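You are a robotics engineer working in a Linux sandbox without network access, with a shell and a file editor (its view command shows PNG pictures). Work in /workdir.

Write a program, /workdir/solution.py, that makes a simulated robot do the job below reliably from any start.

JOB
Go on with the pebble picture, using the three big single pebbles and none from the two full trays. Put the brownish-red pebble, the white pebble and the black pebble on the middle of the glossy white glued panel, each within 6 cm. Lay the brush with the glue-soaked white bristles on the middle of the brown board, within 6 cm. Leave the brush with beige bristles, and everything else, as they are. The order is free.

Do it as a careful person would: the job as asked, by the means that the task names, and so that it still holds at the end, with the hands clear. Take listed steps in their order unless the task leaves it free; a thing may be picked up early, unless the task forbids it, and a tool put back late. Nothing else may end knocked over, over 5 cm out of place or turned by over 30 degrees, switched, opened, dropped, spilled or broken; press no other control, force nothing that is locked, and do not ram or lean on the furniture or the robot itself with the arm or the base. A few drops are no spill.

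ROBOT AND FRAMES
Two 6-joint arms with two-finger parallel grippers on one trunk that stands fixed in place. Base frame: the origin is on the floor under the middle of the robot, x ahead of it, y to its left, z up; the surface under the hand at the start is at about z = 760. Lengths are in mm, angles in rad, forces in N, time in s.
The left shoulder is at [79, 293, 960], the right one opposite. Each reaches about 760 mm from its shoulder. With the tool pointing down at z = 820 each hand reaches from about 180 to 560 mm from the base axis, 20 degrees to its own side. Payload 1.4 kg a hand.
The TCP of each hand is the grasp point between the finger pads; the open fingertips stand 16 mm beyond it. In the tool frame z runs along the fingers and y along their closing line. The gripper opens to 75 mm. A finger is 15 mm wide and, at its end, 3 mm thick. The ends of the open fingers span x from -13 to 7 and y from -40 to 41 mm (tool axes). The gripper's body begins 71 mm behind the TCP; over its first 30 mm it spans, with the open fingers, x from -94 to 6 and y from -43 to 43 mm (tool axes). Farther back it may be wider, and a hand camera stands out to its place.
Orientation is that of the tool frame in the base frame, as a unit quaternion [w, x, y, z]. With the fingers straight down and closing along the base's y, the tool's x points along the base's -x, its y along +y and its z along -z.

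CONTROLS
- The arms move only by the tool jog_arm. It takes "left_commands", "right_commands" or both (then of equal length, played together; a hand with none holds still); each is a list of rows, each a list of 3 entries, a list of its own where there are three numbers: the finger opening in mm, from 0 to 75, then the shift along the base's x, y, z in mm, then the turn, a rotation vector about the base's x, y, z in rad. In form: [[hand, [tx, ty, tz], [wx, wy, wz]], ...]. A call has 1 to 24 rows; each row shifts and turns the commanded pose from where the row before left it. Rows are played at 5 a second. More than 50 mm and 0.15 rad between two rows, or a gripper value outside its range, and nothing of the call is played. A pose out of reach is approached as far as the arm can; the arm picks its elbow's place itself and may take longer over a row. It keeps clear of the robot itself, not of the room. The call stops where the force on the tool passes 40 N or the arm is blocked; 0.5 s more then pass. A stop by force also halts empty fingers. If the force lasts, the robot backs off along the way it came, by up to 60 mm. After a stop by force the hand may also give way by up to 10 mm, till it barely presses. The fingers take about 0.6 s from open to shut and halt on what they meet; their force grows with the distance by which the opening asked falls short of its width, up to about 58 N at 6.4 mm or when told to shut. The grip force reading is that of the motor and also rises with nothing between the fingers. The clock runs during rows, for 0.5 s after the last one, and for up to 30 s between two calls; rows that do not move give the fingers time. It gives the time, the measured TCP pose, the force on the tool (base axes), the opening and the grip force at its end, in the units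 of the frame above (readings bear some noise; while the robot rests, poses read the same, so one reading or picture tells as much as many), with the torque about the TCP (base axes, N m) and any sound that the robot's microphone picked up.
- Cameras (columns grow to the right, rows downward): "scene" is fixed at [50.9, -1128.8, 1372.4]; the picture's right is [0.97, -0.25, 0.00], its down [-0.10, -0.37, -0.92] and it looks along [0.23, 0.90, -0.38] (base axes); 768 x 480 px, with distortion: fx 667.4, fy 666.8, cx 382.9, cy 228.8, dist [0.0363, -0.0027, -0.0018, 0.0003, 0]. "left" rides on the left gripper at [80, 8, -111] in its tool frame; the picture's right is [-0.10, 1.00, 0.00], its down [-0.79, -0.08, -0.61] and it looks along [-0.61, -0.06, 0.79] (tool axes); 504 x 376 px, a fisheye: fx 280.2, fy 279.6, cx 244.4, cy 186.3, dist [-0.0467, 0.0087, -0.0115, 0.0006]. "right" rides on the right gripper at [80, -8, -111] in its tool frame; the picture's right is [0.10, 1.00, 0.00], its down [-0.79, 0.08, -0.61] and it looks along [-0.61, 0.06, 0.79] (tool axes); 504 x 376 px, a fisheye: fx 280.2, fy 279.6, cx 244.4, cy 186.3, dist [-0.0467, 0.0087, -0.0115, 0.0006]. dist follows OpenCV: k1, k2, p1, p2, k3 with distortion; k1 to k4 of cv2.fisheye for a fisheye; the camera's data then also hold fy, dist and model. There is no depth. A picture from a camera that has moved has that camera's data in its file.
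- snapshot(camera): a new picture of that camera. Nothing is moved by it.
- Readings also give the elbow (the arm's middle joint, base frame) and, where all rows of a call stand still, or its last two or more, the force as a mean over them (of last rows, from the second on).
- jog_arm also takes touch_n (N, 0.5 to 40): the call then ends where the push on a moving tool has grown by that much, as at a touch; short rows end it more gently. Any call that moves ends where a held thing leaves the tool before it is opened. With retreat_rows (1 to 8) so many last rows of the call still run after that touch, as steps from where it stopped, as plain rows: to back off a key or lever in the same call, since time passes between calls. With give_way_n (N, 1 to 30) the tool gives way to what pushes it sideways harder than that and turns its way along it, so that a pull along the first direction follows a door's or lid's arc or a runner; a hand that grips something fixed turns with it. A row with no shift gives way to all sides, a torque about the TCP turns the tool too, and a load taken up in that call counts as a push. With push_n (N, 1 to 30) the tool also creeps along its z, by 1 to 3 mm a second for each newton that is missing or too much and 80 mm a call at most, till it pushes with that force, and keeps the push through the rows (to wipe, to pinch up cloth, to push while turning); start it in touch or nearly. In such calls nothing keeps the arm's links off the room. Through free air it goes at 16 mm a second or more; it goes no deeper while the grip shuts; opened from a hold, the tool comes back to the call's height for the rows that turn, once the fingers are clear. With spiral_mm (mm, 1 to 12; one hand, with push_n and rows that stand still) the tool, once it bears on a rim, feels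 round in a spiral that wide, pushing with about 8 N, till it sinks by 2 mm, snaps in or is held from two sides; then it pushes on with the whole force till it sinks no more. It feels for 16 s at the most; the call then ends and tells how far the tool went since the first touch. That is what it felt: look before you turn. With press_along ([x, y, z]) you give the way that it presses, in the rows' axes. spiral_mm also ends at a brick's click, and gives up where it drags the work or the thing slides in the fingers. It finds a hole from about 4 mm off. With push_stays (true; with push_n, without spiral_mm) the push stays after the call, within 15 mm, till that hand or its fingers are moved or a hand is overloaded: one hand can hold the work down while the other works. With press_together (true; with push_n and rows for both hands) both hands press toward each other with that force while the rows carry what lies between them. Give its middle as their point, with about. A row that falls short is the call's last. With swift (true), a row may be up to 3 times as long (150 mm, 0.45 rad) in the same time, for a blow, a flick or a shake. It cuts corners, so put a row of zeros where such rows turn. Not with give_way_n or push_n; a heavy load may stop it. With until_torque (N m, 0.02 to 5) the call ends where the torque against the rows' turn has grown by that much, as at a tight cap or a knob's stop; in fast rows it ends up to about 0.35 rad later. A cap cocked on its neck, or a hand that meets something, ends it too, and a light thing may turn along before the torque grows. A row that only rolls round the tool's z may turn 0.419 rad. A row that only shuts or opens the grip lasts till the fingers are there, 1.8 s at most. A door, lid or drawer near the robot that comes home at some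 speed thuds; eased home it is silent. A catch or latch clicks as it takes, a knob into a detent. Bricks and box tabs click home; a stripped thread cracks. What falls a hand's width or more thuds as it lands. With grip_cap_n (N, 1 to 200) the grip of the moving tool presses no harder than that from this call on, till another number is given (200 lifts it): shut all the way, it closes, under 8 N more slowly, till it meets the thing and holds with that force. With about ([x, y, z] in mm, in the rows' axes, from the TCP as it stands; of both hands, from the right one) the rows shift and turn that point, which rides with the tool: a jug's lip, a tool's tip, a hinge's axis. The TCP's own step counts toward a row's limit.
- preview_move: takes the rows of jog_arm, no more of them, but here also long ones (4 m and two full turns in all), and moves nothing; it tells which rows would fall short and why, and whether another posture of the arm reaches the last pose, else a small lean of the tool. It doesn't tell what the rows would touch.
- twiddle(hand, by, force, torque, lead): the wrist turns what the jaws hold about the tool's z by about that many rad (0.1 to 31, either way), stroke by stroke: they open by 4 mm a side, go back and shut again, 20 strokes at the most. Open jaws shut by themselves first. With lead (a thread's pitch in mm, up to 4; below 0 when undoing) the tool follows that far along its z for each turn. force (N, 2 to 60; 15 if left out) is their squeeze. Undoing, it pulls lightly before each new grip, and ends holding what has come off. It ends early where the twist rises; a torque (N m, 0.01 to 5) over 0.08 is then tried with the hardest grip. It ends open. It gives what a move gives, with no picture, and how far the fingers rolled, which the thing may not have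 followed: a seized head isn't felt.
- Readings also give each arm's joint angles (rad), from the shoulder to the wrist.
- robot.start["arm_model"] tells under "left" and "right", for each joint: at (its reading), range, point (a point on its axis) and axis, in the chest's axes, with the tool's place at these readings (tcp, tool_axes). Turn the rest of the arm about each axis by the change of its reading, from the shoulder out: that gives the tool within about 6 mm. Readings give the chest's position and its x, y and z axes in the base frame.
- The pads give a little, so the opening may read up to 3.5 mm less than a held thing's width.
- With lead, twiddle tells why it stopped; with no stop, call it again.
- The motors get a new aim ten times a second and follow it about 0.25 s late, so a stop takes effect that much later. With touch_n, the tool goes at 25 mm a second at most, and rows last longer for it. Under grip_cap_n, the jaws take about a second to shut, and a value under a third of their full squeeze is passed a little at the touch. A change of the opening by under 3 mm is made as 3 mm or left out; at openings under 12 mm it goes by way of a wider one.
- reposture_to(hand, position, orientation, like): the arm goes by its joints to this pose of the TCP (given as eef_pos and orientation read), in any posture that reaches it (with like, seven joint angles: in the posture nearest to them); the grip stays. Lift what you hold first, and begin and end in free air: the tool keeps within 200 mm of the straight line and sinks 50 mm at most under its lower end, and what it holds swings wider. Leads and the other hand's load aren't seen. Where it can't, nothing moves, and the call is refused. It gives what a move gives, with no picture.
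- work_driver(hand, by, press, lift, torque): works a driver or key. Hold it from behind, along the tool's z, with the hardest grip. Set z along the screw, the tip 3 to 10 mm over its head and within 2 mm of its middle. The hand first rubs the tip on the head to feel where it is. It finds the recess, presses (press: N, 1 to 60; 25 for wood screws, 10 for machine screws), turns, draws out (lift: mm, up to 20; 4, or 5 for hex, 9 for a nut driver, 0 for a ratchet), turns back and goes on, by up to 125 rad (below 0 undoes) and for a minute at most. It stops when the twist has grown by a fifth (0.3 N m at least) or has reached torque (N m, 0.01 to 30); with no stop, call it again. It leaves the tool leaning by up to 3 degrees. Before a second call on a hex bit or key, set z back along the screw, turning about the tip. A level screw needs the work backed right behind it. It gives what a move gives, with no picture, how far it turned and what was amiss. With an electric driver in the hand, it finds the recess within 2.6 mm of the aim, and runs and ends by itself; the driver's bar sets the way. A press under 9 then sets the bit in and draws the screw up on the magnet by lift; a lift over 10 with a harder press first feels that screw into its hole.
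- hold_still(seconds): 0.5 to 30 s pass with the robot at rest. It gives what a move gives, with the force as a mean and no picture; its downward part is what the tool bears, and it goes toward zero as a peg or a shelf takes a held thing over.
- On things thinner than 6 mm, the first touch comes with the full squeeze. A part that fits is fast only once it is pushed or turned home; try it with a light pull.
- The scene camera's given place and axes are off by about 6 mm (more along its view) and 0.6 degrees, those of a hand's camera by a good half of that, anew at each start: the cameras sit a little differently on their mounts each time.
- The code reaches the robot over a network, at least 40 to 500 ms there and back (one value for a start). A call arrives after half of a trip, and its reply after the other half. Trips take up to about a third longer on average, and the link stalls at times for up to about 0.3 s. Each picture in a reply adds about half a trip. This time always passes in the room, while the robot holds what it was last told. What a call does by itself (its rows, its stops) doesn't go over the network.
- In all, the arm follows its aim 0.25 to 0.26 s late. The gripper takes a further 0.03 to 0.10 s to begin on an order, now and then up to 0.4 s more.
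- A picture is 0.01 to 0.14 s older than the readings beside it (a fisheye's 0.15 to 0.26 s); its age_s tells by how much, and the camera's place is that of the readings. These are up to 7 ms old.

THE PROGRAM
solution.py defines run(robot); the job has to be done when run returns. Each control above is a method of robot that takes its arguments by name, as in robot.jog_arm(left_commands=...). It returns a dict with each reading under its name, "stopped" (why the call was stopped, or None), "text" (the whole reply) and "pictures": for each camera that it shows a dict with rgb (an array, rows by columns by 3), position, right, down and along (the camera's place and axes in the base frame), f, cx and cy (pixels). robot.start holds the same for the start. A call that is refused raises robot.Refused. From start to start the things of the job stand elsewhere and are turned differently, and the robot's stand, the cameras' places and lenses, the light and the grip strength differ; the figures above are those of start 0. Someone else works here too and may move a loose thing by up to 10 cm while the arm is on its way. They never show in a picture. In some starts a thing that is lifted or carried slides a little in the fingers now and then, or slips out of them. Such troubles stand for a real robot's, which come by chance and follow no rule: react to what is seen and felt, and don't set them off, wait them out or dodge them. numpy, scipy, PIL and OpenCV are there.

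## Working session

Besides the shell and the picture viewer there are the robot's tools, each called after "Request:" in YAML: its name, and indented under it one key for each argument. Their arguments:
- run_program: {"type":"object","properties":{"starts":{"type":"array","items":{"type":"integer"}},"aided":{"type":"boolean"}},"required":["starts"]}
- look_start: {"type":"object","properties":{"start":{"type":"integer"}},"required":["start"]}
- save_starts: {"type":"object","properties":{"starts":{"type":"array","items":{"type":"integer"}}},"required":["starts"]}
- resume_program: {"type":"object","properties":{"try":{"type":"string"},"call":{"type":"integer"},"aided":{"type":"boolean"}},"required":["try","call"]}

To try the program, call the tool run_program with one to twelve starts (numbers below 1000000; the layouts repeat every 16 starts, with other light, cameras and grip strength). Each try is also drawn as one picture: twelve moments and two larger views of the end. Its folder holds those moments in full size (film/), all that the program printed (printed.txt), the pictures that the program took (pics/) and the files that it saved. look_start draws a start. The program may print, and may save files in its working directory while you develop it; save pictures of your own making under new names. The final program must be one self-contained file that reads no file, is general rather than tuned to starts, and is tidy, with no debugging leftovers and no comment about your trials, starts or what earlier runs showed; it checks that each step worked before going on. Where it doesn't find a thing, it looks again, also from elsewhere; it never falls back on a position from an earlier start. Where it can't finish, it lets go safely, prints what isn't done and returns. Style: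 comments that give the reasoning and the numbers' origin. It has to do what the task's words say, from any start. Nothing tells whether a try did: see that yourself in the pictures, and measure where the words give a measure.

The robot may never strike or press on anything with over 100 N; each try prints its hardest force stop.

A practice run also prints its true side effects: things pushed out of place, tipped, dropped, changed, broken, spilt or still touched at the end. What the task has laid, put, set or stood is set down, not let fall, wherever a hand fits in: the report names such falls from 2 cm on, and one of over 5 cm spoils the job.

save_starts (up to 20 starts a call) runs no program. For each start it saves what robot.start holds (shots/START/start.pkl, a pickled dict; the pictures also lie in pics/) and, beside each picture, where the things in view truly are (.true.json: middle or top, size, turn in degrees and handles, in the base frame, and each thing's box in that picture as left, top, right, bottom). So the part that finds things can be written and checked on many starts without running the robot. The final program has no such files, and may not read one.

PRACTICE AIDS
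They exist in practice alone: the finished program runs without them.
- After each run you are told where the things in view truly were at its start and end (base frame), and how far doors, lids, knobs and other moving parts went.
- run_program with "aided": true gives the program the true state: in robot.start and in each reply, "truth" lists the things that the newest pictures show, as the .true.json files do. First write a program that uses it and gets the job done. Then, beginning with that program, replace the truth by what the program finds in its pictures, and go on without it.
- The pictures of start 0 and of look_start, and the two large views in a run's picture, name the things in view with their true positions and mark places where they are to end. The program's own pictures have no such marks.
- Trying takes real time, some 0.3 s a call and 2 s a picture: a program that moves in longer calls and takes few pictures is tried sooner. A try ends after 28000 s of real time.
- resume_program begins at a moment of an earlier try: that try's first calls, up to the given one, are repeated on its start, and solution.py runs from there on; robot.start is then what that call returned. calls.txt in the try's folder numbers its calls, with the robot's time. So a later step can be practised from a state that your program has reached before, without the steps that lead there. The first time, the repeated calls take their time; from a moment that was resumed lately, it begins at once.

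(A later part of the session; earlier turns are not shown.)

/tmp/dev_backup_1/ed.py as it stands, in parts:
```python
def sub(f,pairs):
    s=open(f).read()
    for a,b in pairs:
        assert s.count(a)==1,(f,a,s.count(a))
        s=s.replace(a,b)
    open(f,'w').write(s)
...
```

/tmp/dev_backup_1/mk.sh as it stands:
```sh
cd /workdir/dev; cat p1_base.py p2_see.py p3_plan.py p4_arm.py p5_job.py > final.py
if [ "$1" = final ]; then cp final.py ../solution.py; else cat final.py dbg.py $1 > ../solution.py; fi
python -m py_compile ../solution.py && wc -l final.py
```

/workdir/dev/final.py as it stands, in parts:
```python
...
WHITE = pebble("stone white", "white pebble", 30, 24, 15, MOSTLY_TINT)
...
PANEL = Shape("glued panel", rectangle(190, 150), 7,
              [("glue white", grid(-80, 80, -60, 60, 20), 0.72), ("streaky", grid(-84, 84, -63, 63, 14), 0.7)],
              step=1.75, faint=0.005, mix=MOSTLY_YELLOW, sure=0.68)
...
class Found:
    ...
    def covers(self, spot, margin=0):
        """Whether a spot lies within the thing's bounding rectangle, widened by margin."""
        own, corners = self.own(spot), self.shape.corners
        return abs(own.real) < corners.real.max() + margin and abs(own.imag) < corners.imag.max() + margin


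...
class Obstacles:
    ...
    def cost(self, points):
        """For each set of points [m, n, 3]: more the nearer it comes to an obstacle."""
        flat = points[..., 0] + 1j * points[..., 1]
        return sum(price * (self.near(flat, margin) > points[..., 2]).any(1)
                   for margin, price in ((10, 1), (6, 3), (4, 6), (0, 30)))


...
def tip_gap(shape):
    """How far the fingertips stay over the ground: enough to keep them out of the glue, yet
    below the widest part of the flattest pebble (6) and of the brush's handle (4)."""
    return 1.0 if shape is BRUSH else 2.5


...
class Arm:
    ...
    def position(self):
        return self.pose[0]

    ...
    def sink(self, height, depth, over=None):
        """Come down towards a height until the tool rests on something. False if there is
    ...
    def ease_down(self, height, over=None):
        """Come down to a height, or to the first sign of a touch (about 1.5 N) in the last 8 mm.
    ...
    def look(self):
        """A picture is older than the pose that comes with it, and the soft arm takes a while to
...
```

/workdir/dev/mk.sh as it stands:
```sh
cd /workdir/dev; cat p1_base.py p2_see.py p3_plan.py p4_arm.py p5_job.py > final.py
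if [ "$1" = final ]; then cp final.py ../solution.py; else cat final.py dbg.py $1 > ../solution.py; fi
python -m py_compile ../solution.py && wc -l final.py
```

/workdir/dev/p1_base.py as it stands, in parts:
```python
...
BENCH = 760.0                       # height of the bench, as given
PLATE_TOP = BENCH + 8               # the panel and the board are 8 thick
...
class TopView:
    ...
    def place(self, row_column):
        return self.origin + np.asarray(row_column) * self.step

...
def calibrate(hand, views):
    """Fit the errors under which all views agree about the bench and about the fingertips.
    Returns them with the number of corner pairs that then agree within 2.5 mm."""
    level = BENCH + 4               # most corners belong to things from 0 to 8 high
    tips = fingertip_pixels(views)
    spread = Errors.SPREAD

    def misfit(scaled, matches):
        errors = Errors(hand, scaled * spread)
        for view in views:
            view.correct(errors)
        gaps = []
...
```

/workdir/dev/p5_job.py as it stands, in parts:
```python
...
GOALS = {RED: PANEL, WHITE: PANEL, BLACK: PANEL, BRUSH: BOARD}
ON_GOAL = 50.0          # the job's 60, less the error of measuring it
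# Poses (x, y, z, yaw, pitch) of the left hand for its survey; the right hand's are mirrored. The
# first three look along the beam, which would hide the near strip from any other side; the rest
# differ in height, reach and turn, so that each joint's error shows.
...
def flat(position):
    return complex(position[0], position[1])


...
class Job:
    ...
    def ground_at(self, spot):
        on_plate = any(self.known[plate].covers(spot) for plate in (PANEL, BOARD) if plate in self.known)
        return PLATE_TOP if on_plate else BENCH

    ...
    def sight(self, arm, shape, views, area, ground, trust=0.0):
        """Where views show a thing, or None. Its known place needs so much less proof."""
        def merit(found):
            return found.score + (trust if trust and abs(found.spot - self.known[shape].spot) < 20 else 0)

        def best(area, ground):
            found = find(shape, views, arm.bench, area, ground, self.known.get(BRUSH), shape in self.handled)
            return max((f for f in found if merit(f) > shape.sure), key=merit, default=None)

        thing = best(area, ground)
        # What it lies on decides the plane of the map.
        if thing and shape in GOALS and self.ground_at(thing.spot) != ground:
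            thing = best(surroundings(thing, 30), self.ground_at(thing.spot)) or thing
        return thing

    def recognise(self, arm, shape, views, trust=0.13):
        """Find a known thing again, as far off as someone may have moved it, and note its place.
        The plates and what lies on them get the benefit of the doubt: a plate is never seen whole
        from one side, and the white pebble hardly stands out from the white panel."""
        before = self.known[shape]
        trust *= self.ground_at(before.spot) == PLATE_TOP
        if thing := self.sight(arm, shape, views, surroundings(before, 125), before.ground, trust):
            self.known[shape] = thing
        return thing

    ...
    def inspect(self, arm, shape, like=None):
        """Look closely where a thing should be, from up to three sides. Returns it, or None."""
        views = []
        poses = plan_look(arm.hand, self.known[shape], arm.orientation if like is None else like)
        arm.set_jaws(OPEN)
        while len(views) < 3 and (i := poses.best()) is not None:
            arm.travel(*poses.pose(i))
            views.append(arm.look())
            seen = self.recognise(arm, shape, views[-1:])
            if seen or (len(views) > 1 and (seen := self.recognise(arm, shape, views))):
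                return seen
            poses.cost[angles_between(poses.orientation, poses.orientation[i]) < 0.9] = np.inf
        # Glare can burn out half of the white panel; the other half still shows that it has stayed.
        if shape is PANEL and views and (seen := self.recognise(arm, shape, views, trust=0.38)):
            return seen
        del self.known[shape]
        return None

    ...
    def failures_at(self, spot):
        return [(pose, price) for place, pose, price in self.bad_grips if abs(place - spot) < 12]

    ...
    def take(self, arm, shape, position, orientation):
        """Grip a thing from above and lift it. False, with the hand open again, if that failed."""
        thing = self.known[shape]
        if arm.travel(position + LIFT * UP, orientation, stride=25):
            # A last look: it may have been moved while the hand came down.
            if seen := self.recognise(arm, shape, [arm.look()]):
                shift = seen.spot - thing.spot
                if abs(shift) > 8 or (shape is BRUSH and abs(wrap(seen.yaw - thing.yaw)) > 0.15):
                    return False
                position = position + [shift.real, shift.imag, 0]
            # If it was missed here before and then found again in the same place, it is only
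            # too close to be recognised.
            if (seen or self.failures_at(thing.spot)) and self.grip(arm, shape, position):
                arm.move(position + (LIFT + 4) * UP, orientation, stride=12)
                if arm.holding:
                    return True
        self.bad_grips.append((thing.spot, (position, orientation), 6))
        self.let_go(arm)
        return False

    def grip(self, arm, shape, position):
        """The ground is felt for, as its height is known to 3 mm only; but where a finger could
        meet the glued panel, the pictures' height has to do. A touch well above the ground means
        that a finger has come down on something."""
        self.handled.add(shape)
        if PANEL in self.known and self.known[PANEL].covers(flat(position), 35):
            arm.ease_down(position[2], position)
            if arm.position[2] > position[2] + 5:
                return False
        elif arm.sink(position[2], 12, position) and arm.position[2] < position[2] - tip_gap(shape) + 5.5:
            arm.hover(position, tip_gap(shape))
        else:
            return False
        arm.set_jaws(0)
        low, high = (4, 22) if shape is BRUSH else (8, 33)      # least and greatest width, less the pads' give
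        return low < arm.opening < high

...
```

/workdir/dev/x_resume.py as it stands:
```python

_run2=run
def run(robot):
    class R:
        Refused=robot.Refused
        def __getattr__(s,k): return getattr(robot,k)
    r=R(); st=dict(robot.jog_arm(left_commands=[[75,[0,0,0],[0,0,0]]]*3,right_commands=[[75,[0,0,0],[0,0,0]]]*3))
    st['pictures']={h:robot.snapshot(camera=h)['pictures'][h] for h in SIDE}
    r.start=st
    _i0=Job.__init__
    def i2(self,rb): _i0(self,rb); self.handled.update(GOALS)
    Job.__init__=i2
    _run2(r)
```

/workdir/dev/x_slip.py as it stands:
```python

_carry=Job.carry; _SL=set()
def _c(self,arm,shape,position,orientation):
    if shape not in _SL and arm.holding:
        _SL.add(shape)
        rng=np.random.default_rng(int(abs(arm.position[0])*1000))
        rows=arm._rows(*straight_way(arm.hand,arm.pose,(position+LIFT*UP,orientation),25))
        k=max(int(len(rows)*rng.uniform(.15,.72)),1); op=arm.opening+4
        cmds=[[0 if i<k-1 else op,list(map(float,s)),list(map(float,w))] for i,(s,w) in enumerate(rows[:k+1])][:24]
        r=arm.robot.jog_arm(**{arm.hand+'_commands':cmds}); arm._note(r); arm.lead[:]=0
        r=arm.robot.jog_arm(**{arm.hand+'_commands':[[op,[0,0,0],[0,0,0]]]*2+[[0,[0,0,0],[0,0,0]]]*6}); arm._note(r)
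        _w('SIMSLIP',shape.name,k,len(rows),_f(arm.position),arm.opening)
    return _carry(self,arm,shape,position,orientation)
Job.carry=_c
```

```bash
cd /workdir/dev; mkdir -p /tmp/dev_backup_2 && cp p*.py /tmp/dev_backup_2/; cat > /tmp/e6.py <<'E'
import sys; sys.path.insert(0,'/workdir/dev')
from ed import *
sub('/workdir/dev/p1_base.py',[("    level = BENCH + 4               # most corners belong to things from 0 to 8 high","    level = BENCH + 3.3             # most corners belong to things from 0 to 8 high")])
sub('/workdir/dev/p5_job.py',[
('''        """Where views show a thing, or None. Its known place needs so much less proof."""''',
 '''        """Where views show a thing, or None. Trust is added to the score of its known place."""'''),
('''    def recognise(self, arm, shape, views, trust=0.13):
        """Find a known thing again, as far off as someone may have moved it, and note its place.
        The plates and what lies on them get the benefit of the doubt: a plate is never seen whole
        from one side, and the white pebble hardly stands out from the white panel."""
        before = self.known[shape]
        trust *= self.ground_at(before.spot) == PLATE_TOP
        if thing''','''    def recognise(self, arm, shape, views, trust):
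        """Find a known thing again, as far off as someone may have moved it, and note its place."""
        before = self.known[shape]
        if thing'''),
('''        """Look closely where a thing should be, from up to three sides. Returns it, or None."""
        views = []
''','''        """Look closely where a thing should be, from up to three sides. Returns it, or None.
        The plates and what lies on them get the benefit of the doubt: a plate is never seen whole
        from one side, and the white pebble hardly stands out from the white panel."""
        views, trust = [], TRUST * (self.ground_at(self.known[shape].spot) == PLATE_TOP)
'''),
('''            seen = self.recognise(arm, shape, views[-1:])
            if seen or (len(views) > 1 and (seen := self.recognise(arm, shape, views))):''',
 '''            seen = self.recognise(arm, shape, views[-1:], trust)
            if seen or (len(views) > 1 and (seen := self.recognise(arm, shape, views, trust))):'''),
("self.recognise(arm, shape, views, trust=0.38)","self.recognise(arm, shape, views, 3 * TRUST)"),
("self.recognise(arm, shape, [arm.look()]):","self.recognise(arm, shape, [arm.look()], TRUST):"),
("ON_GOAL = 50.0          # the job's 60, less the error of measuring it\n",
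 "ON_GOAL = 50.0          # the job's 60, less the error of measuring it\nTRUST = 0.13            # about what a thing's score loses when a third of it is hidden\n"),
('''        """The ground is felt for, as its height is known to 3 mm only; but where a finger could
        meet the glued panel, the pictures' height has to do. A touch well above the ground means
        that a finger has come down on something."""
        self.handled.add(shape)
        if PANEL in self.known and self.known[PANEL].covers(flat(position), 35):
            arm.ease_down(position[2], position)
            if arm.position[2] > position[2] + 5:
                return False
        elif arm.sink(position[2], 12, position) and arm.position[2] < position[2] - tip_gap(shape) + 5.5:
''','''        """The ground is felt for, as its height is known to 5 mm only; but where a finger could
        meet the glued panel, the pictures' height has to do. An earlier touch means that a finger
        has come down on something or, if other grips end the same way, that the height is off."""
        self.handled.add(shape)
        too_high = position[2] - tip_gap(shape) + 5.5 + 2 * min(len(self.failures_at(self.known[shape].spot)), 2)
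        if PANEL in self.known and self.known[PANEL].covers(flat(position), 35):
            arm.ease_down(position[2], position)
            if arm.position[2] > too_high + 2:      # it stops at the first doubt, 2 mm sooner
                return False
        elif arm.sink(position[2], 12, position) and arm.position[2] < too_high:
'''),
])
E
python /tmp/e6.py; bash mk.sh x_resume.py; sed -n 310,330p ../runs/016_start152/calls.txt | cut -c1-150
```

```text
1297 final.py
310 435.5 s jog_arm
311 435.6 s snapshot
312 438.5 s jog_arm
313 439.5 s jog_arm
314 440.3 s jog_arm
315 442.2 s jog_arm
316 443.5 s jog_arm
317 444.3 s jog_arm
318 450.0 s jog_arm
319 451.0 s jog_arm
320 451.2 s snapshot
321 457.5 s jog_arm
322 458.8 s jog_arm
323 458.9 s snapshot
324 461.9 s jog_arm
325 462.1 s snapshot
326 464.9 s jog_arm
327 465.0 s snapshot
328 467.6 s jog_arm
329 468.4 s jog_arm
330 468.7 s preview_move
```

Request:
resume_program:
  try: "016_start152"
  call: 317

```text
start 152: the program ran to its end; ended at 634 s after 132 calls; force stops 0; side effects: none; picture: runs/020_start152/film.png
truly, at the start (base frame, mm): large veined round pebble middle [236.0, -129.0, 768.0], turned 102.0 degrees; glued panel top [569.0, -93.0, 768.0], turned 172.0 degrees; large chipped pebble middle [254.0, 51.0, 767.0], turned 132.0 degrees; large veined round pebble middle [262.0, -289.0, 766.0], turned 149.0 degrees; glue brush middle [327.0, 173.0, 764.0], turned -90.0 degrees; brown board top [523.0, 161.0, 768.0], turned 96.0 degrees; small long pebble middle [400.0, -328.0, 766.0], turned -166.0 degrees; small veined angular pebble middle [415.0, -330.0, 767.0], turned 22.0 degrees; veined round pebble middle [391.0, -340.0, 767.0], turned 66.0 degrees; chipped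 pebble middle [406.0, -340.0, 768.0], turned 111.0 degrees; large angular pebble middle [429.0, -341.0, 771.0], turned -136.0 degrees; long pebble middle [452.0, -330.0, 767.0], turned 14.0 degrees; round pebble middle [400.0, -356.0, 769.0], turned -29.0 degrees; glued panel middle [572.0, -94.0, 764.0], turned 172.0 degrees; paper sheet middle [550.0, -50.0, 760.0], its own corners [[402.0, 55.0, 760.0], [401.0, -155.0, 761.0], [698.0, -155.0, 761.0], [699.0, 55.0, 760.0]], 100% lying open; angular pebble middle [447.0, -350.0, 768.0], turned 112.0 degrees
truly, at the end (base frame, mm): large veined round pebble middle [577.0, -66.0, 777.0], turned -174.0 degrees; glued panel top [571.0, -94.0, 768.0], turned 172.0 degrees; large chipped pebble middle [593.0, -108.0, 776.0], turned 33.0 degrees; large veined round pebble middle [545.0, -104.0, 774.0], turned -161.0 degrees; glue brush middle [552.0, 148.0, 772.0], turned -17.0 degrees; brown board top [523.0, 161.0, 768.0], turned 96.0 degrees; small chipped pebble middle [390.0, -395.0, 766.0], turned -116.0 degrees; round pebble middle [395.0, -424.0, 770.0], turned 125.0 degrees; paint brush middle [385.0, 449.0, 764.0], turned 88.0 degrees; speckled round pebble middle [400.0, -405.0, 767.0], turned 147.0 degrees; small veined round pebble middle [399.0, -387.0, 767.0], turned -80.0 degrees; speckled round pebble middle [399.0, -373.0, 767.0], turned -142.0 degrees; speckled round pebble middle [397.0, -446.0, 768.0], turned -159.0 degrees; round pebble middle [400.0, -356.0, 769.0], turned -29.0 degrees; veined round pebble middle [391.0, -340.0, 767.0], turned 66.0 degrees; speckled round pebble middle [415.0, -394.0, 770.0], turned -163.0 degrees
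s:l s:r m:glue  t=634
```

```bash
cd /workdir/dev; grep -A22 "TAKE  glue" ../runs/020_start152/log.txt | cut -c1-170 | head -30; cat > x_relay.py <<'E'

_pg=plan_grip; _pr=plan_release; _FIRST={}
def plan_grip(hand,thing,obstacles):
    p,q=_pg(hand,thing,obstacles)
    if thing.shape is WHITE:
        _FIRST.setdefault('w',thing.spot)
        if hand=='right' and abs(thing.spot-_FIRST['w'])<20: p.cost[:]=np.inf
    return p,q
def plan_release(hand,thing,aim,ground,obstacles):
    p,q=_pr(hand,thing,aim,ground,obstacles)
    if thing.shape is WHITE and hand=='left' and ground>BENCH: p.cost[:]=np.inf
    return p,q
E
bash mk.sh x_relay.py
```

```text
 555.1 # 56 TAKE  glue brush  
 557.4 # 57     l move err [6.2 -1.0 8.4] n 1 -> True [407.4 246.1 820.6] (-89 22 7) op 37.1 gf 0 lead [-6.1 1.0 -8.5]
 557.4 # 59     look 16
 557.4 # 59   find glue brush [16] 760.0 (404+216j) => 402.9 216.2 yaw 271  score 0.90
 569.4 # 72     l sink dz -1.0 n 13 -> True [400.7 246.9 779.2] (-89 22 7) op 37.1 gf 0 lead [-5.5 0.9 -15.0]
 579.7 # 83     l relax  n 1 -> None [399.9 246.2 780.8] (-88 22 7) op 37.1 gf 0 lead [-5.1 1.2 -3.2]
 579.7 # 83     l hover err [-0.7 -0.6 0.6] n 11 -> None [399.9 246.2 780.8] (-88 22 7) op 37.1 gf 0 lead [-5.1 1.2 -3.2]
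 582.6 # 85     l set_jaws 0 n 2 -> None [397.1 246.8 780.6] (-88 22 6) op 12.9 gf 29 lead [-2.3 0.6 -3.0]
 584.4 # 86     l move err [-0.8 -0.0 -2.9] n 1 -> True [399.8 246.9 813.2] (-88 22 5) op 12.9 gf 29 lead [0.8 0.0 2.9]
 584.4 # 86 DELIVER  glue brush  
 584.4 # 86 CARRY  glue brush  
 588.5 # 87     l move err [3.3 0.4 6.0] n 1 -> True [516.5 157.6 824.4] (-18 23 1) op 12.9 gf 29 lead [-3.2 -0.5 -6.0]
 595.4 # 95     l sink dz 5.6 n 8 -> False [519.3 156.4 792.0] (-18 23 1) op 12.9 gf 29 lead [-5.9 0.7 -10.5]
 600.4 #100     l relax  n 1 -> None [518.5 156.2 788.2] (-18 23 1) op 12.9 gf 29 lead [-5.0 0.8 -9.8]
 600.4 #100     l ease_down dz 1.7 n 13 -> None [518.5 156.2 788.2] (-18 23 1) op 12.9 gf 29 lead [-5.0 0.8 -9.8]
 600.4 #100     TRACE 31.2/-9.2 27.9/-10.9 22.1/-10.2 17.2/-10.3 12.4/-10.5 8.2/-10.4 5.6/-10.5 2.7/-9.6 2.2/-11.1 2.2/-13.1 1.5/-14.4
 602.4 #102     l set_jaws 34 n 2 -> None [518.6 156.5 788.1] (-18 23 1) op 33.9 gf 0 lead [-5.1 0.5 -9.7]
 604.3 #103     l move err [0.4 0.5 -6.0] n 1 -> True [518.9 157.0 818.1] (-18 21 1) op 33.9 gf 0 lead [-0.4 -0.5 5.9]
 604.3 #103 INSPECT  glue brush
 606.9 #105     l set_jaws 75.0 n 2 -> None [519.7 156.9 819.2] (-18 22 1) op 74.9 gf 0 lead [-1.1 -0.4 4.8]
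 608.7 #106     l move err [0.7 0.4 -4.2] n 1 -> True [479.1 171.4 902.7] (-20 8 0) op 74.9 gf 0 lead [-0.8 -0.3 4.1]
 608.7 #108     look 17
 608.7 #108   find glue brush [17] 768.0 (521+155j) => 547.1 148.1 yaw 342  score 0.91
1297 final.py
```

Request:
run_program:
  starts: [164,167]

```text
start 164: the program ran to its end; ended at 444 s after 345 calls; force stops 0; side effects: none; picture: runs/021_start164/film.png
truly, at the start (base frame, mm): large veined round pebble middle [281.0, -29.0, 768.0], turned 102.0 degrees; glued panel top [602.0, -125.0, 768.0], turned -95.0 degrees; large chipped pebble middle [372.0, -37.0, 767.0], turned 102.0 degrees; large veined round pebble middle [252.0, -158.0, 766.0], turned -155.0 degrees; glue brush middle [409.0, 162.0, 764.0], turned 57.0 degrees; brown board top [627.0, 127.0, 768.0], turned 114.0 degrees; glued panel middle [602.0, -122.0, 764.0], turned -95.0 degrees; paper sheet middle [600.0, -100.0, 760.0], its own corners [[452.0, 5.0, 760.0], [451.0, -205.0, 761.0], [748.0, -205.0, 761.0], [749.0, 5.0, 760.0]], 100% lying open; chipped pebble middle [456.0, -390.0, 768.0], turned 111.0 degrees; round pebble middle [450.0, -406.0, 769.0], turned -29.0 degrees; large angular pebble middle [479.0, -391.0, 771.0], turned -136.0 degrees; painted board middle [632.0, 129.0, 764.0], turned 114.0 degrees; veined angular pebble middle [468.0, -414.0, 767.0], turned 40.0 degrees; paint brush middle [435.0, 399.0, 764.0], turned 88.0 degrees; speckled round pebble middle [449.0, -423.0, 767.0], turned -142.0 degrees; speckled chipped pebble middle [513.0, -393.0, 768.0], turned 171.0 degrees
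truly, at the end (base frame, mm): large veined round pebble middle [607.0, -96.0, 777.0], turned 19.0 degrees; glued panel top [602.0, -125.0, 768.0], turned -95.0 degrees; large chipped pebble middle [623.0, -140.0, 776.0], turned 57.0 degrees; large veined round pebble middle [575.0, -133.0, 774.0], turned -162.0 degrees; glue brush middle [622.0, 125.0, 772.0], turned -16.0 degrees; brown board top [627.0, 127.0, 768.0], turned 114.0 degrees; paint brush middle [435.0, 399.0, 764.0], turned 88.0 degrees; round pebble middle [450.0, -406.0, 769.0], turned -29.0 degrees; small chipped pebble middle [440.0, -445.0, 766.0], turned -116.0 degrees; speckled round pebble middle [449.0, -423.0, 767.0], turned -142.0 degrees; chipped pebble middle [456.0, -390.0, 768.0], turned 111.0 degrees; speckled round pebble middle [450.0, -455.0, 767.0], turned 147.0 degrees; round pebble middle [445.0, -474.0, 770.0], turned 125.0 degrees; speckled round pebble middle [465.0, -444.0, 770.0], turned -163.0 degrees; veined angular pebble middle [468.0, -414.0, 767.0], turned 40.0 degrees; speckled round pebble middle [447.0, -496.0, 768.0], turned -159.0 degrees
s:l s:r m:brown m:white m:white m:black m:glue  t=444

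start 167: the program ran to its end; ended at 563 s after 379 calls; force stops 0; side effects: none; picture: runs/021_start167/film.png
truly, at the start (base frame, mm): large veined round pebble middle [295.0, 3.0, 768.0], turned 138.0 degrees; glued panel top [562.0, -23.0, 768.0], turned -79.0 degrees; large chipped pebble middle [249.0, 117.0, 767.0], turned -59.0 degrees; large veined round pebble middle [273.0, -54.0, 766.0], turned 81.0 degrees; glue brush middle [323.0, 278.0, 764.0], turned -130.0 degrees; brown board top [547.0, 213.0, 768.0], turned -92.0 degrees; small long pebble middle [400.0, -278.0, 766.0], turned -166.0 degrees; veined round pebble middle [391.0, -290.0, 767.0], turned 66.0 degrees; chipped pebble middle [406.0, -290.0, 768.0], turned 111.0 degrees; paper sheet middle [550.0, 0.0, 760.0], its own corners [[402.0, 105.0, 760.0], [401.0, -105.0, 761.0], [698.0, -105.0, 761.0], [699.0, 105.0, 760.0]], 100% lying open; glued panel middle [561.0, -20.0, 764.0], turned -79.0 degrees; painted board middle [542.0, 213.0, 764.0], turned -92.0 degrees; large angular pebble middle [429.0, -291.0, 771.0], turned -136.0 degrees; round pebble middle [400.0, -306.0, 769.0], turned -29.0 degrees; long pebble middle [452.0, -280.0, 767.0], turned 14.0 degrees; small veined round pebble middle [390.0, -314.0, 766.0], turned -67.0 degrees
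truly, at the end (base frame, mm): large veined round pebble middle [564.0, 10.0, 777.0], turned 32.0 degrees; glued panel top [562.0, -23.0, 768.0], turned -79.0 degrees; large chipped pebble middle [588.0, -35.0, 776.0], turned 38.0 degrees; large veined round pebble middle [539.0, -35.0, 774.0], turned 26.0 degrees; glue brush middle [555.0, 214.0, 772.0], turned 171.0 degrees; brown board top [547.0, 213.0, 768.0], turned -92.0 degrees; round pebble middle [395.0, -374.0, 770.0], turned 125.0 degrees; speckled round pebble middle [397.0, -396.0, 768.0], turned -159.0 degrees; large long pebble middle [392.0, -431.0, 768.0], turned 97.0 degrees; large angular pebble middle [407.0, -417.0, 770.0], turned 99.0 degrees; small chipped pebble middle [390.0, -345.0, 766.0], turned -116.0 degrees; speckled round pebble middle [400.0, -355.0, 767.0], turned 147.0 degrees; large long pebble middle [395.0, -458.0, 768.0], turned -49.0 degrees; long pebble middle [413.0, -383.0, 767.0], turned -131.0 degrees; small veined round pebble middle [399.0, -337.0, 767.0], turned -80.0 degrees; round pebble middle [418.0, -397.0, 768.0], turned -108.0 degrees
s:l s:r m:brown m:white m:white m:black takefail:glue brus m:glue  m:glue  m:glue  t=563
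```

```bash
cd /workdir/dev; bash mk.sh x_slip.py
```

```text
1297 final.py
```

Request:
run_program:
  starts: [165,166,168,170,171,173]

```text
start 165: the program ran to its end; ended at 578 s after 506 calls; force stops 0; side effects: none; picture: runs/022_start165/film.png
truly, at the start (base frame, mm): large veined round pebble middle [356.0, 7.0, 768.0], turned 126.0 degrees; glued panel top [555.0, -51.0, 768.0], turned 162.0 degrees; large chipped pebble middle [256.0, 72.0, 767.0], turned -47.0 degrees; large veined round pebble middle [391.0, -227.0, 766.0], turned 177.0 degrees; glue brush middle [277.0, 209.0, 764.0], turned 5.0 degrees; brown board top [537.0, 237.0, 768.0], turned 168.0 degrees; painted board middle [538.0, 242.0, 764.0], turned 168.0 degrees; glued panel middle [558.0, -52.0, 764.0], turned 162.0 degrees; paper sheet middle [600.0, 0.0, 760.0], its own corners [[452.0, 105.0, 760.0], [452.0, -105.0, 761.0], [748.0, -105.0, 761.0], [749.0, 105.0, 760.0]], 100% lying open; small long pebble middle [450.0, -278.0, 766.0], turned -166.0 degrees; veined round pebble middle [441.0, -290.0, 767.0], turned 66.0 degrees; chipped pebble middle [456.0, -290.0, 768.0], turned 111.0 degrees; small veined angular pebble middle [465.0, -280.0, 767.0], turned 22.0 degrees; round pebble middle [450.0, -306.0, 769.0], turned -29.0 degrees; small veined round pebble middle [440.0, -314.0, 766.0], turned -67.0 degrees; large angular pebble middle [479.0, -291.0, 771.0], turned -136.0 degrees
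truly, at the end (base frame, mm): large veined round pebble middle [579.0, -42.0, 777.0], turned 92.0 degrees; glued panel top [555.0, -51.0, 768.0], turned 162.0 degrees; large chipped pebble middle [531.0, -65.0, 776.0], turned 15.0 degrees; large veined round pebble middle [580.0, -71.0, 774.0], turned -134.0 degrees; glue brush middle [535.0, 240.0, 772.0], turned -97.0 degrees; brown board top [537.0, 237.0, 768.0], turned 168.0 degrees; round pebble middle [445.0, -374.0, 770.0], turned 125.0 degrees; large long pebble middle [442.0, -431.0, 768.0], turned 97.0 degrees; speckled round pebble middle [447.0, -396.0, 768.0], turned -159.0 degrees; speckled round pebble middle [450.0, -355.0, 767.0], turned 147.0 degrees; large long pebble middle [445.0, -458.0, 768.0], turned -49.0 degrees; large angular pebble middle [458.0, -417.0, 770.0], turned 99.0 degrees; small veined round pebble middle [449.0, -337.0, 767.0], turned -80.0 degrees; small veined round pebble middle [440.0, -314.0, 766.0], turned -67.0 degrees; round pebble middle [456.0, -449.0, 767.0], turned -37.0 degrees; long pebble middle [463.0, -382.0, 767.0], turned -131.0 degrees
s:l s:r carryfail:brown unseen:brownish- m:brown s:l m:brown carryfail:white m:white m:white carryfail:black m:black m:black carryfail:glue  m:glue  m:glue  t=578

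start 166: the program ran to its end; ended at 772 s after 490 calls; force stops 0; side effects: none; picture: runs/022_start166/film.png
truly, at the start (base frame, mm): large veined round pebble middle [285.0, -106.0, 768.0], turned 109.0 degrees; glued panel top [600.0, -87.0, 768.0], turned 39.0 degrees; large chipped pebble middle [229.0, 115.0, 767.0], turned -175.0 degrees; large veined round pebble middle [263.0, -201.0, 766.0], turned -154.0 degrees; glue brush middle [277.0, 260.0, 764.0], turned 159.0 degrees; brown board top [606.0, 191.0, 768.0], turned -75.0 degrees; small long pebble middle [400.0, -328.0, 766.0], turned -166.0 degrees; paper sheet middle [550.0, -50.0, 760.0], its own corners [[402.0, 55.0, 760.0], [402.0, -155.0, 761.0], [698.0, -155.0, 760.0], [698.0, 55.0, 760.0]], 100% lying open; small veined angular pebble middle [415.0, -330.0, 767.0], turned 22.0 degrees; veined round pebble middle [391.0, -340.0, 767.0], turned 66.0 degrees; chipped pebble middle [406.0, -340.0, 768.0], turned 111.0 degrees; large angular pebble middle [429.0, -341.0, 771.0], turned -136.0 degrees; long pebble middle [452.0, -330.0, 767.0], turned 14.0 degrees; round pebble middle [400.0, -356.0, 769.0], turned -29.0 degrees; long pebble middle [468.0, -329.0, 766.0], turned -156.0 degrees; angular pebble middle [447.0, -350.0, 768.0], turned 112.0 degrees
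truly, at the end (base frame, mm): large veined round pebble middle [607.0, -61.0, 776.0], turned -159.0 degrees; glued panel top [604.0, -87.0, 768.0], turned 37.0 degrees; large chipped pebble middle [628.0, -107.0, 776.0], turned -149.0 degrees; large veined round pebble middle [578.0, -102.0, 774.0], turned -156.0 degrees; glue brush middle [602.0, 186.0, 772.0], turned 168.0 degrees; brown board top [606.0, 191.0, 768.0], turned -75.0 degrees; round pebble middle [395.0, -424.0, 770.0], turned 125.0 degrees; speckled round pebble middle [400.0, -405.0, 767.0], turned 147.0 degrees; small veined round pebble middle [399.0, -387.0, 767.0], turned -80.0 degrees; paint brush middle [385.0, 449.0, 764.0], turned 88.0 degrees; speckled round pebble middle [400.0, -373.0, 767.0], turned -142.0 degrees; speckled round pebble middle [397.0, -446.0, 768.0], turned -159.0 degrees; round pebble middle [400.0, -356.0, 769.0], turned -29.0 degrees; speckled round pebble middle [415.0, -394.0, 770.0], turned -163.0 degrees; veined round pebble middle [391.0, -340.0, 767.0], turned 66.0 degrees; round pebble middle [415.0, -415.0, 768.0], turned -149.0 degrees
s:l s:r carryfail:brown m:brown m:brown carryfail:white m:white m:white carryfail:black m:black m:black carryfail:glue  m:glue  m:glue  t=771

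start 168: the program ran to its end; ended at 573 s after 490 calls; force stops 0; side effects: none; picture: runs/022_start168/film.png
truly, at the start (base frame, mm): large veined round pebble middle [236.0, -129.0, 768.0], turned 102.0 degrees; glued panel top [569.0, -93.0, 768.0], turned 172.0 degrees; large chipped pebble middle [254.0, 51.0, 767.0], turned 132.0 degrees; large veined round pebble middle [262.0, -289.0, 766.0], turned 149.0 degrees; glue brush middle [327.0, 173.0, 764.0], turned -90.0 degrees; brown board top [523.0, 161.0, 768.0], turned 96.0 degrees; small long pebble middle [400.0, -328.0, 766.0], turned -166.0 degrees; veined round pebble middle [391.0, -340.0, 767.0], turned 66.0 degrees; small veined angular pebble middle [415.0, -330.0, 767.0], turned 22.0 degrees; chipped pebble middle [406.0, -340.0, 768.0], turned 111.0 degrees; round pebble middle [400.0, -356.0, 769.0], turned -29.0 degrees; large angular pebble middle [429.0, -341.0, 771.0], turned -136.0 degrees; small veined round pebble middle [389.0, -364.0, 766.0], turned -67.0 degrees; long pebble middle [452.0, -330.0, 767.0], turned 14.0 degrees; speckled round pebble middle [399.0, -373.0, 767.0], turned -142.0 degrees; veined angular pebble middle [418.0, -364.0, 767.0], turned 40.0 degrees
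truly, at the end (base frame, mm): large veined round pebble middle [573.0, -60.0, 777.0], turned 29.0 degrees; glued panel top [570.0, -93.0, 768.0], turned 172.0 degrees; large chipped pebble middle [582.0, -103.0, 776.0], turned 50.0 degrees; large veined round pebble middle [545.0, -103.0, 774.0], turned -147.0 degrees; glue brush middle [518.0, 153.0, 772.0], turned 28.0 degrees; brown board top [523.0, 161.0, 768.0], turned 96.0 degrees; small chipped pebble middle [390.0, -395.0, 766.0], turned -116.0 degrees; round pebble middle [395.0, -424.0, 770.0], turned 125.0 degrees; small veined round pebble middle [389.0, -364.0, 766.0], turned -67.0 degrees; small veined round pebble middle [399.0, -387.0, 767.0], turned -80.0 degrees; speckled round pebble middle [400.0, -405.0, 767.0], turned 147.0 degrees; speckled round pebble middle [399.0, -373.0, 767.0], turned -142.0 degrees; round pebble middle [400.0, -356.0, 769.0], turned -29.0 degrees; paint brush middle [385.0, 449.0, 764.0], turned 88.0 degrees; speckled round pebble middle [397.0, -446.0, 768.0], turned -159.0 degrees; veined round pebble middle [391.0, -340.0, 767.0], turned 66.0 degrees
s:l s:r carryfail:brown unseen:brownish- m:brown s:l m:brown carryfail:white m:white m:white carryfail:black m:black m:black carryfail:glue  m:glue  m:glue  t=573

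start 170: the program ran to its end; ended at 664 s after 540 calls; force stops 0; side effects: none; picture: runs/022_start170/film.png
truly, at the start (base frame, mm): large veined round pebble middle [332.0, 17.0, 768.0], turned 5.0 degrees; glued panel top [611.0, -77.0, 768.0], turned 98.0 degrees; large chipped pebble middle [203.0, -15.0, 767.0], turned 130.0 degrees; large veined round pebble middle [356.0, -258.0, 766.0], turned 112.0 degrees; glue brush middle [284.0, 262.0, 764.0], turned -18.0 degrees; brown board top [619.0, 189.0, 768.0], turned 8.0 degrees; small long pebble middle [400.0, -328.0, 766.0], turned -166.0 degrees; paper sheet middle [550.0, -50.0, 760.0], its own corners [[402.0, 55.0, 760.0], [401.0, -155.0, 761.0], [698.0, -155.0, 760.0], [699.0, 55.0, 760.0]], 100% lying open; small veined angular pebble middle [415.0, -330.0, 767.0], turned 22.0 degrees; veined round pebble middle [391.0, -340.0, 767.0], turned 66.0 degrees; chipped pebble middle [406.0, -340.0, 768.0], turned 111.0 degrees; long pebble middle [452.0, -330.0, 767.0], turned 14.0 degrees; large angular pebble middle [429.0, -341.0, 771.0], turned -136.0 degrees; long pebble middle [468.0, -329.0, 766.0], turned -156.0 degrees; round pebble middle [400.0, -356.0, 769.0], turned -29.0 degrees; speckled chipped pebble middle [463.0, -343.0, 768.0], turned 171.0 degrees
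truly, at the end (base frame, mm): large veined round pebble middle [616.0, -54.0, 776.0], turned -7.0 degrees; glued panel top [612.0, -76.0, 768.0], turned 97.0 degrees; large chipped pebble middle [623.0, -92.0, 776.0], turned -114.0 degrees; large veined round pebble middle [584.0, -88.0, 774.0], turned -155.0 degrees; glue brush middle [615.0, 190.0, 772.0], turned -12.0 degrees; brown board top [619.0, 189.0, 768.0], turned 8.0 degrees; round pebble middle [395.0, -424.0, 770.0], turned 125.0 degrees; small veined round pebble middle [389.0, -364.0, 766.0], turned -67.0 degrees; small veined round pebble middle [399.0, -387.0, 767.0], turned -80.0 degrees; speckled round pebble middle [400.0, -405.0, 767.0], turned 147.0 degrees; speckled round pebble middle [399.0, -373.0, 767.0], turned -142.0 degrees; round pebble middle [400.0, -356.0, 769.0], turned -29.0 degrees; speckled round pebble middle [397.0, -446.0, 768.0], turned -159.0 degrees; paint brush middle [385.0, 449.0, 764.0], turned 88.0 degrees; veined round pebble middle [391.0, -340.0, 767.0], turned 66.0 degrees; speckled round pebble middle [415.0, -394.0, 770.0], turned -163.0 degrees
s:l s:r carryfail:brown m:brown m:brown takefail:white peb m:white carryfail:white unseen:white peb m:white s:l m:white carryfail:black m:black m:black carryfail:glue  m:glue  m:glue  t=664

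start 171: the program ran to its end; ended at 552 s after 506 calls; force stops 0; side effects: none; picture: runs/022_start171/film.png
truly, at the start (base frame, mm): large veined round pebble middle [314.0, -80.0, 768.0], turned -39.0 degrees; glued panel top [533.0, -57.0, 768.0], turned -96.0 degrees; large chipped pebble middle [257.0, 140.0, 767.0], turned -117.0 degrees; large veined round pebble middle [201.0, -250.0, 766.0], turned -164.0 degrees; glue brush middle [266.0, 241.0, 764.0], turned -33.0 degrees; brown board top [593.0, 180.0, 768.0], turned 177.0 degrees; glued panel middle [533.0, -54.0, 764.0], turned -96.0 degrees; paper sheet middle [550.0, -50.0, 760.0], its own corners [[402.0, 55.0, 760.0], [402.0, -155.0, 761.0], [699.0, -155.0, 761.0], [699.0, 55.0, 760.0]], 100% lying open; small long pebble middle [400.0, -328.0, 766.0], turned -166.0 degrees; small veined angular pebble middle [415.0, -330.0, 767.0], turned 22.0 degrees; veined round pebble middle [391.0, -340.0, 767.0], turned 66.0 degrees; chipped pebble middle [406.0, -340.0, 768.0], turned 111.0 degrees; large angular pebble middle [429.0, -341.0, 771.0], turned -136.0 degrees; long pebble middle [452.0, -330.0, 767.0], turned 14.0 degrees; round pebble middle [400.0, -356.0, 769.0], turned -29.0 degrees; long pebble middle [468.0, -329.0, 766.0], turned -156.0 degrees
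truly, at the end (base frame, mm): large veined round pebble middle [536.0, -27.0, 777.0], turned 16.0 degrees; glued panel top [533.0, -57.0, 768.0], turned -96.0 degrees; large chipped pebble middle [558.0, -70.0, 776.0], turned -148.0 degrees; large veined round pebble middle [507.0, -72.0, 774.0], turned -154.0 degrees; glue brush middle [585.0, 179.0, 772.0], turned -12.0 degrees; brown board top [593.0, 180.0, 768.0], turned 177.0 degrees; small chipped pebble middle [390.0, -395.0, 766.0], turned -116.0 degrees; round pebble middle [395.0, -424.0, 770.0], turned 125.0 degrees; small veined round pebble middle [390.0, -364.0, 766.0], turned -67.0 degrees; speckled round pebble middle [400.0, -405.0, 767.0], turned 147.0 degrees; small veined round pebble middle [399.0, -387.0, 767.0], turned -80.0 degrees; speckled round pebble middle [400.0, -373.0, 767.0], turned -142.0 degrees; speckled round pebble middle [397.0, -446.0, 768.0], turned -159.0 degrees; round pebble middle [400.0, -356.0, 769.0], turned -29.0 degrees; small veined angular pebble middle [389.0, -461.0, 767.0], turned 70.0 degrees; veined round pebble middle [391.0, -340.0, 767.0], turned 66.0 degrees
s:l s:r carryfail:brown m:brown m:brown carryfail:white m:white m:white carryfail:black m:black m:black STOP:stopped in row 5 (left hand): the held thing left the tool; the comman takefail:glue brus m:glue  carryfail:glue  m:glue  m:glue  t=552

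start 173: the program ran to its end; ended at 586 s after 525 calls; force stops 0; side effects: none; picture: runs/022_start173/film.png
truly, at the start (base frame, mm): large veined round pebble middle [260.0, 30.0, 768.0], turned -78.0 degrees; glued panel top [539.0, -84.0, 768.0], turned -93.0 degrees; large chipped pebble middle [348.0, -9.0, 767.0], turned -135.0 degrees; large veined round pebble middle [218.0, -88.0, 766.0], turned 63.0 degrees; glue brush middle [274.0, 295.0, 764.0], turned 134.0 degrees; brown board top [610.0, 212.0, 768.0], turned -104.0 degrees; painted board middle [605.0, 213.0, 764.0], turned -104.0 degrees; chipped pebble middle [406.0, -290.0, 768.0], turned 111.0 degrees; paint brush middle [385.0, 499.0, 764.0], turned 88.0 degrees; round pebble middle [400.0, -306.0, 769.0], turned -29.0 degrees; bare panel middle [515.0, 450.0, 764.0], turned -88.0 degrees; large angular pebble middle [429.0, -291.0, 771.0], turned -136.0 degrees; glued panel middle [539.0, -81.0, 764.0], turned -93.0 degrees; speckled round pebble middle [400.0, -323.0, 767.0], turned -142.0 degrees; veined angular pebble middle [419.0, -314.0, 767.0], turned 40.0 degrees; paper sheet middle [550.0, 0.0, 760.0], its own corners [[402.0, 105.0, 760.0], [402.0, -105.0, 761.0], [699.0, -105.0, 761.0], [698.0, 105.0, 760.0]], 100% lying open
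truly, at the end (base frame, mm): large veined round pebble middle [544.0, -54.0, 777.0], turned -164.0 degrees; glued panel top [537.0, -84.0, 768.0], turned -93.0 degrees; large chipped pebble middle [568.0, -100.0, 776.0], turned -144.0 degrees; large veined round pebble middle [512.0, -94.0, 774.0], turned 24.0 degrees; glue brush middle [613.0, 214.0, 772.0], turned 172.0 degrees; brown board top [610.0, 212.0, 768.0], turned -104.0 degrees; round pebble middle [395.0, -374.0, 770.0], turned 125.0 degrees; speckled round pebble middle [397.0, -396.0, 768.0], turned -159.0 degrees; large long pebble middle [392.0, -431.0, 768.0], turned 97.0 degrees; large angular pebble middle [408.0, -417.0, 770.0], turned 99.0 degrees; speckled round pebble middle [400.0, -355.0, 767.0], turned 147.0 degrees; large long pebble middle [395.0, -458.0, 768.0], turned -49.0 degrees; small veined round pebble middle [399.0, -337.0, 767.0], turned -80.0 degrees; long pebble middle [413.0, -382.0, 767.0], turned -131.0 degrees; round pebble middle [418.0, -397.0, 768.0], turned -108.0 degrees; round pebble middle [415.0, -365.0, 768.0], turned -149.0 degrees
s:l s:r carryfail:brown m:brown m:brown carryfail:white m:white m:white carryfail:black m:black m:black takefail:glue brus m:glue  m:glue  carryfail:glue  m:glue  m:glue  t=586
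```

```bash
cd /workdir/dev; python -m pyflakes final.py 2>&1 | head; awk 'length>118{print FILENAME":"FNR": "length}' final.py; python - <<'E'
import ast,re
s=open('final.py').read(); t=ast.parse(s)
names=set()
for n in ast.walk(t):
    if isinstance(n,(ast.FunctionDef,ast.ClassDef)): names.add(n.name)
    if isinstance(n,ast.Assign):
        for x in n.targets:
            for y in ast.walk(x):
                if isinstance(y,ast.Name): names.add(y.id)
                if isinstance(y,ast.Attribute): names.add(y.attr)
for n in sorted(names):
    if len(re.findall(r'\b'+re.escape(n)+r'\b',s))<2: print('unused',n)
E
grep -n "#\|\"\"\"" final.py | grep -i "run\b\|start\|trial\|try\|tries\|earlier\|measured\|showed\|score" | cut -c1-170; for s in 165 168 170; do grep -B14 "INSPECT FAILED" ../runs/022_start$s/log.txt | grep "find\|SIMSLIP" | cut -c1-150;  grep -A40 "INSPECT FAILED" ../runs/022_start$s/log.txt | grep "find" | head -2 | cut -c1-150; done
```

```text
python3.13: No module named pyflakes
unused __post_init__
220:SLANT = 1.9     # run over fall of a line of sight; flatter ones smear things too much to measure them
224:    """A view redrawn as a map of a level plane: rows run along x, columns along y.
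363:# Ranges of (light, red, yellow) against the bench's own colour: the values measured in pictures,
406:    sure: float = 0.64          # in full view it scores 0.7 to 0.97, its best look-alikes about 0.6
442:# Sizes as measured in top views. The pebbles are 17, 15 and 12 high.
528:        """[yaw, spot]: 1 where edges run all along the outline, 0 on plain or jumbled ground."""
537:        """The likeliest places of a shape, best first, scored from 0 to 1 by outline and looks."""
540:        # All edges count alike for the score; for the exact place the strong ones count for more.
546:            scores[scores < 0.3] = 0                # not worth a look at the colours
959:        """The jaws start late and take a second to shut; this gives them time to settle."""
987:TRUST = 0.13            # about what a thing's score loses when a third of it is hidden
1058:        """Where views show a thing, or None. Trust is added to the score of its known place."""
1280:            # A later step, or someone else, may have shifted what was done earlier.
 130.5 # 93   find brownish-red pebble [17] 760.0 (452-5j) => 462.2 129.7 yaw 70  score 0.39
 134.2 # 96   find brownish-red pebble [18] 760.0 (452-5j) => 457.2 131.4 yaw 36 EDGE score 0.36
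 134.2 # 96   find brownish-red pebble [17, 18] 760.0 (452-5j) => 458.9 129.3 yaw 174  score 0.37
 141.0 #100   find brownish-red pebble [19] 760.0 (452-5j) => None
 141.0 #100   find brownish-red pebble [17, 18, 19] 760.0 (452-5j) => 458.9 129.3 yaw 174  score 0.40
 175.4 #124   find brownish-red pebble [20, 21, 22, 23, 24, 25, 26] 760.0 None => 456.7 142.5 yaw 47  score 0.86
 179.3 #127   find glued panel [27] 760.0 (551-54j) => 547.3 -46.7 yaw 73  score 0.81
 130.6 # 91   find brownish-red pebble [17] 760.0 (425-94j) => None
 134.7 # 94   find brownish-red pebble [18] 760.0 (425-94j) => None
 134.7 # 94   find brownish-red pebble [17, 18] 760.0 (425-94j) => None
 141.6 # 98   find brownish-red pebble [19] 760.0 (425-94j) => None
 141.6 # 98   find brownish-red pebble [17, 18, 19] 760.0 (425-94j) => None
 176.0 #121   find brownish-red pebble [20, 21, 22, 23, 24, 25, 26] 760.0 None => 380.8 70.0 yaw 141  score 0.95
 186.0 #126   find glued panel [27] 760.0 (563-96j) => 561.3 -92.5 yaw 82  score 0.86
 287.5 #227   find white pebble [29] 760.0 (319-41j) => 405.2 -133.6 yaw 17  score 0.42
 291.6 #230   find white pebble [30] 760.0 (319-41j) => 404.4 38.9 yaw 89 EDGE score 0.47
 291.6 #230   find white pebble [29, 30] 760.0 (319-41j) => 405.6 -133.2 yaw 71  score 0.42
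 298.9 #234   find white pebble [31] 760.0 (319-41j) => 414.4 49.3 yaw 0 EDGE score 0.38
 298.9 #234   find white pebble [29, 30, 31] 760.0 (319-41j) => 402.7 -129.9 yaw 85 EDGE score 0.41
 333.9 #257   find white pebble [32, 33, 34, 35, 36, 37, 38] 760.0 None => 299.6 99.6 yaw 164  score 0.91
 345.1 #262   find glued panel [39] 760.0 (605-81j) => 604.3 -76.9 yaw 6  score 0.86
```

```bash
cd /workdir/dev; grep -B12 -A8 "left the tool" ../runs/022_start171/log.txt | cut -c1-230; grep -l "left the tool" ../runs/*/log.txt; grep -h "left the tool" ../runs/0[01]*/log.txt | cut -c1-120 | head -20
```

```text
 387.2 #350     look 39
 387.2 #350   find glue brush [39] 760.0 (267+241j) => 263.9 241.0 yaw 327  score 0.92
 390.4 #352     l set_jaws 38.0 n 2 -> None [244.0 254.8 904.8] (-31 0 0) op 37.0 gf 0 lead [-1.4 -0.1 -0.9]
 390.4 #353     l can_come_down err [-25.5 17.3 127.3] n 1 -> True [244.0 254.8 904.8] (-31 0 0) op 37.0 gf 0 lead [-1.4 -0.1 -0.9]
 390.4 #353 TAKE  glue brush  
 392.8 #354     l move err [-3.7 3.0 1.6] n 1 -> True [265.8 240.5 811.1] (-33 -8 0) op 37.0 gf 0 lead [3.7 -3.2 -1.5]
 392.8 #356     look 40
 392.8 #356   find glue brush [40] 760.0 (264+241j) => 262.0 242.0 yaw 327  score 0.92
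 402.0 #367     l sink dz 1.1 n 11 -> True [267.8 238.0 778.6] (-33 -8 0) op 37.0 gf 0 lead [-1.1 1.3 -10.1]
 409.3 #375     l relax  n 1 -> None [266.1 239.6 781.3] (-33 -8 0) op 37.0 gf 0 lead [0.6 0.3 2.3]
 409.3 #375     l hover err [-1.5 1.1 3.7] n 8 -> None [266.1 239.6 781.3] (-33 -8 0) op 37.0 gf 0 lead [0.6 0.3 2.3]
 412.0 #377     l set_jaws 0 n 2 -> None [266.4 240.5 781.8] (-33 -8 0) op 13.9 gf 26 lead [0.4 -0.7 1.8]
 414.3 #378      stop left stopped in row 5 (left hand): the held thing left the tool; the commanded pose is now the measured one
 414.3 #378     l move err [-3.0 2.0 -3.4] n 1 -> False [264.6 240.5 810.2] (-33 -8 0) op 0.0 gf 41 lead [0.0 0.0 0.0]
 416.1 #380     l set_jaws 34 n 2 -> None [264.6 240.5 810.2] (-33 -8 0) op 34.0 gf 0 lead [0.0 -0.1 0.0]
 417.9 #381     l move err [-2.4 1.0 -3.7] n 1 -> True [262.1 241.6 842.5] (-33 -9 0) op 34.0 gf 0 lead [2.3 -1.0 3.9]
 417.9 #381 TAKE FAILED
 417.9 #381 MOVE glue brush
 417.9 #381 INSPECT  brown board 
 419.8 #383     l set_jaws 75.0 n 2 -> None [261.9 240.9 843.1] (-33 -9 0) op 74.9 gf 0 lead [2.6 -0.3 3.3]
 423.8 #384     l move err [-0.3 0.7 3.3] n 1 -> True [481.1 141.7 910.5] (20 17 0) op 74.9 gf 0 lead [0.4 -0.7 -3.4]
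../runs/012_start126/log.txt
../runs/014_start142/log.txt
../runs/016_start143/log.txt
../runs/016_start147/log.txt
../runs/016_start149/log.txt
../runs/022_start171/log.txt
 313.0 #227      stop left stopped in row 5 (left hand): the held thing left the tool; the commanded pose is now the mea
 183.5 #105      stop right stopped in row 4 (right hand): the held thing left the tool; the commanded pose is now the m
 230.1 #148      stop right stopped in row 4 (right hand): the held thing left the tool; the commanded pose is now the m
 280.6 #195      stop right stopped in row 4 (right hand): the held thing left the tool; the commanded pose is now the m
 326.7 #237      stop right stopped in row 1 (right hand): the held thing left the tool; the commanded pose is now the m
 554.1 #443      stop right stopped in row 1 (right hand): the held thing left the tool; the commanded pose is now the m
 210.0 #136      stop right stopped in row 4 (right hand): the held thing left the tool; the commanded pose is now the m
 499.8 #338      stop right stopped in row 1 (right hand): the held thing left the tool; the commanded pose is now the m
 431.9 #288      stop right stopped in row 3 (right hand): the held thing left the tool; the commanded pose is now the m
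```

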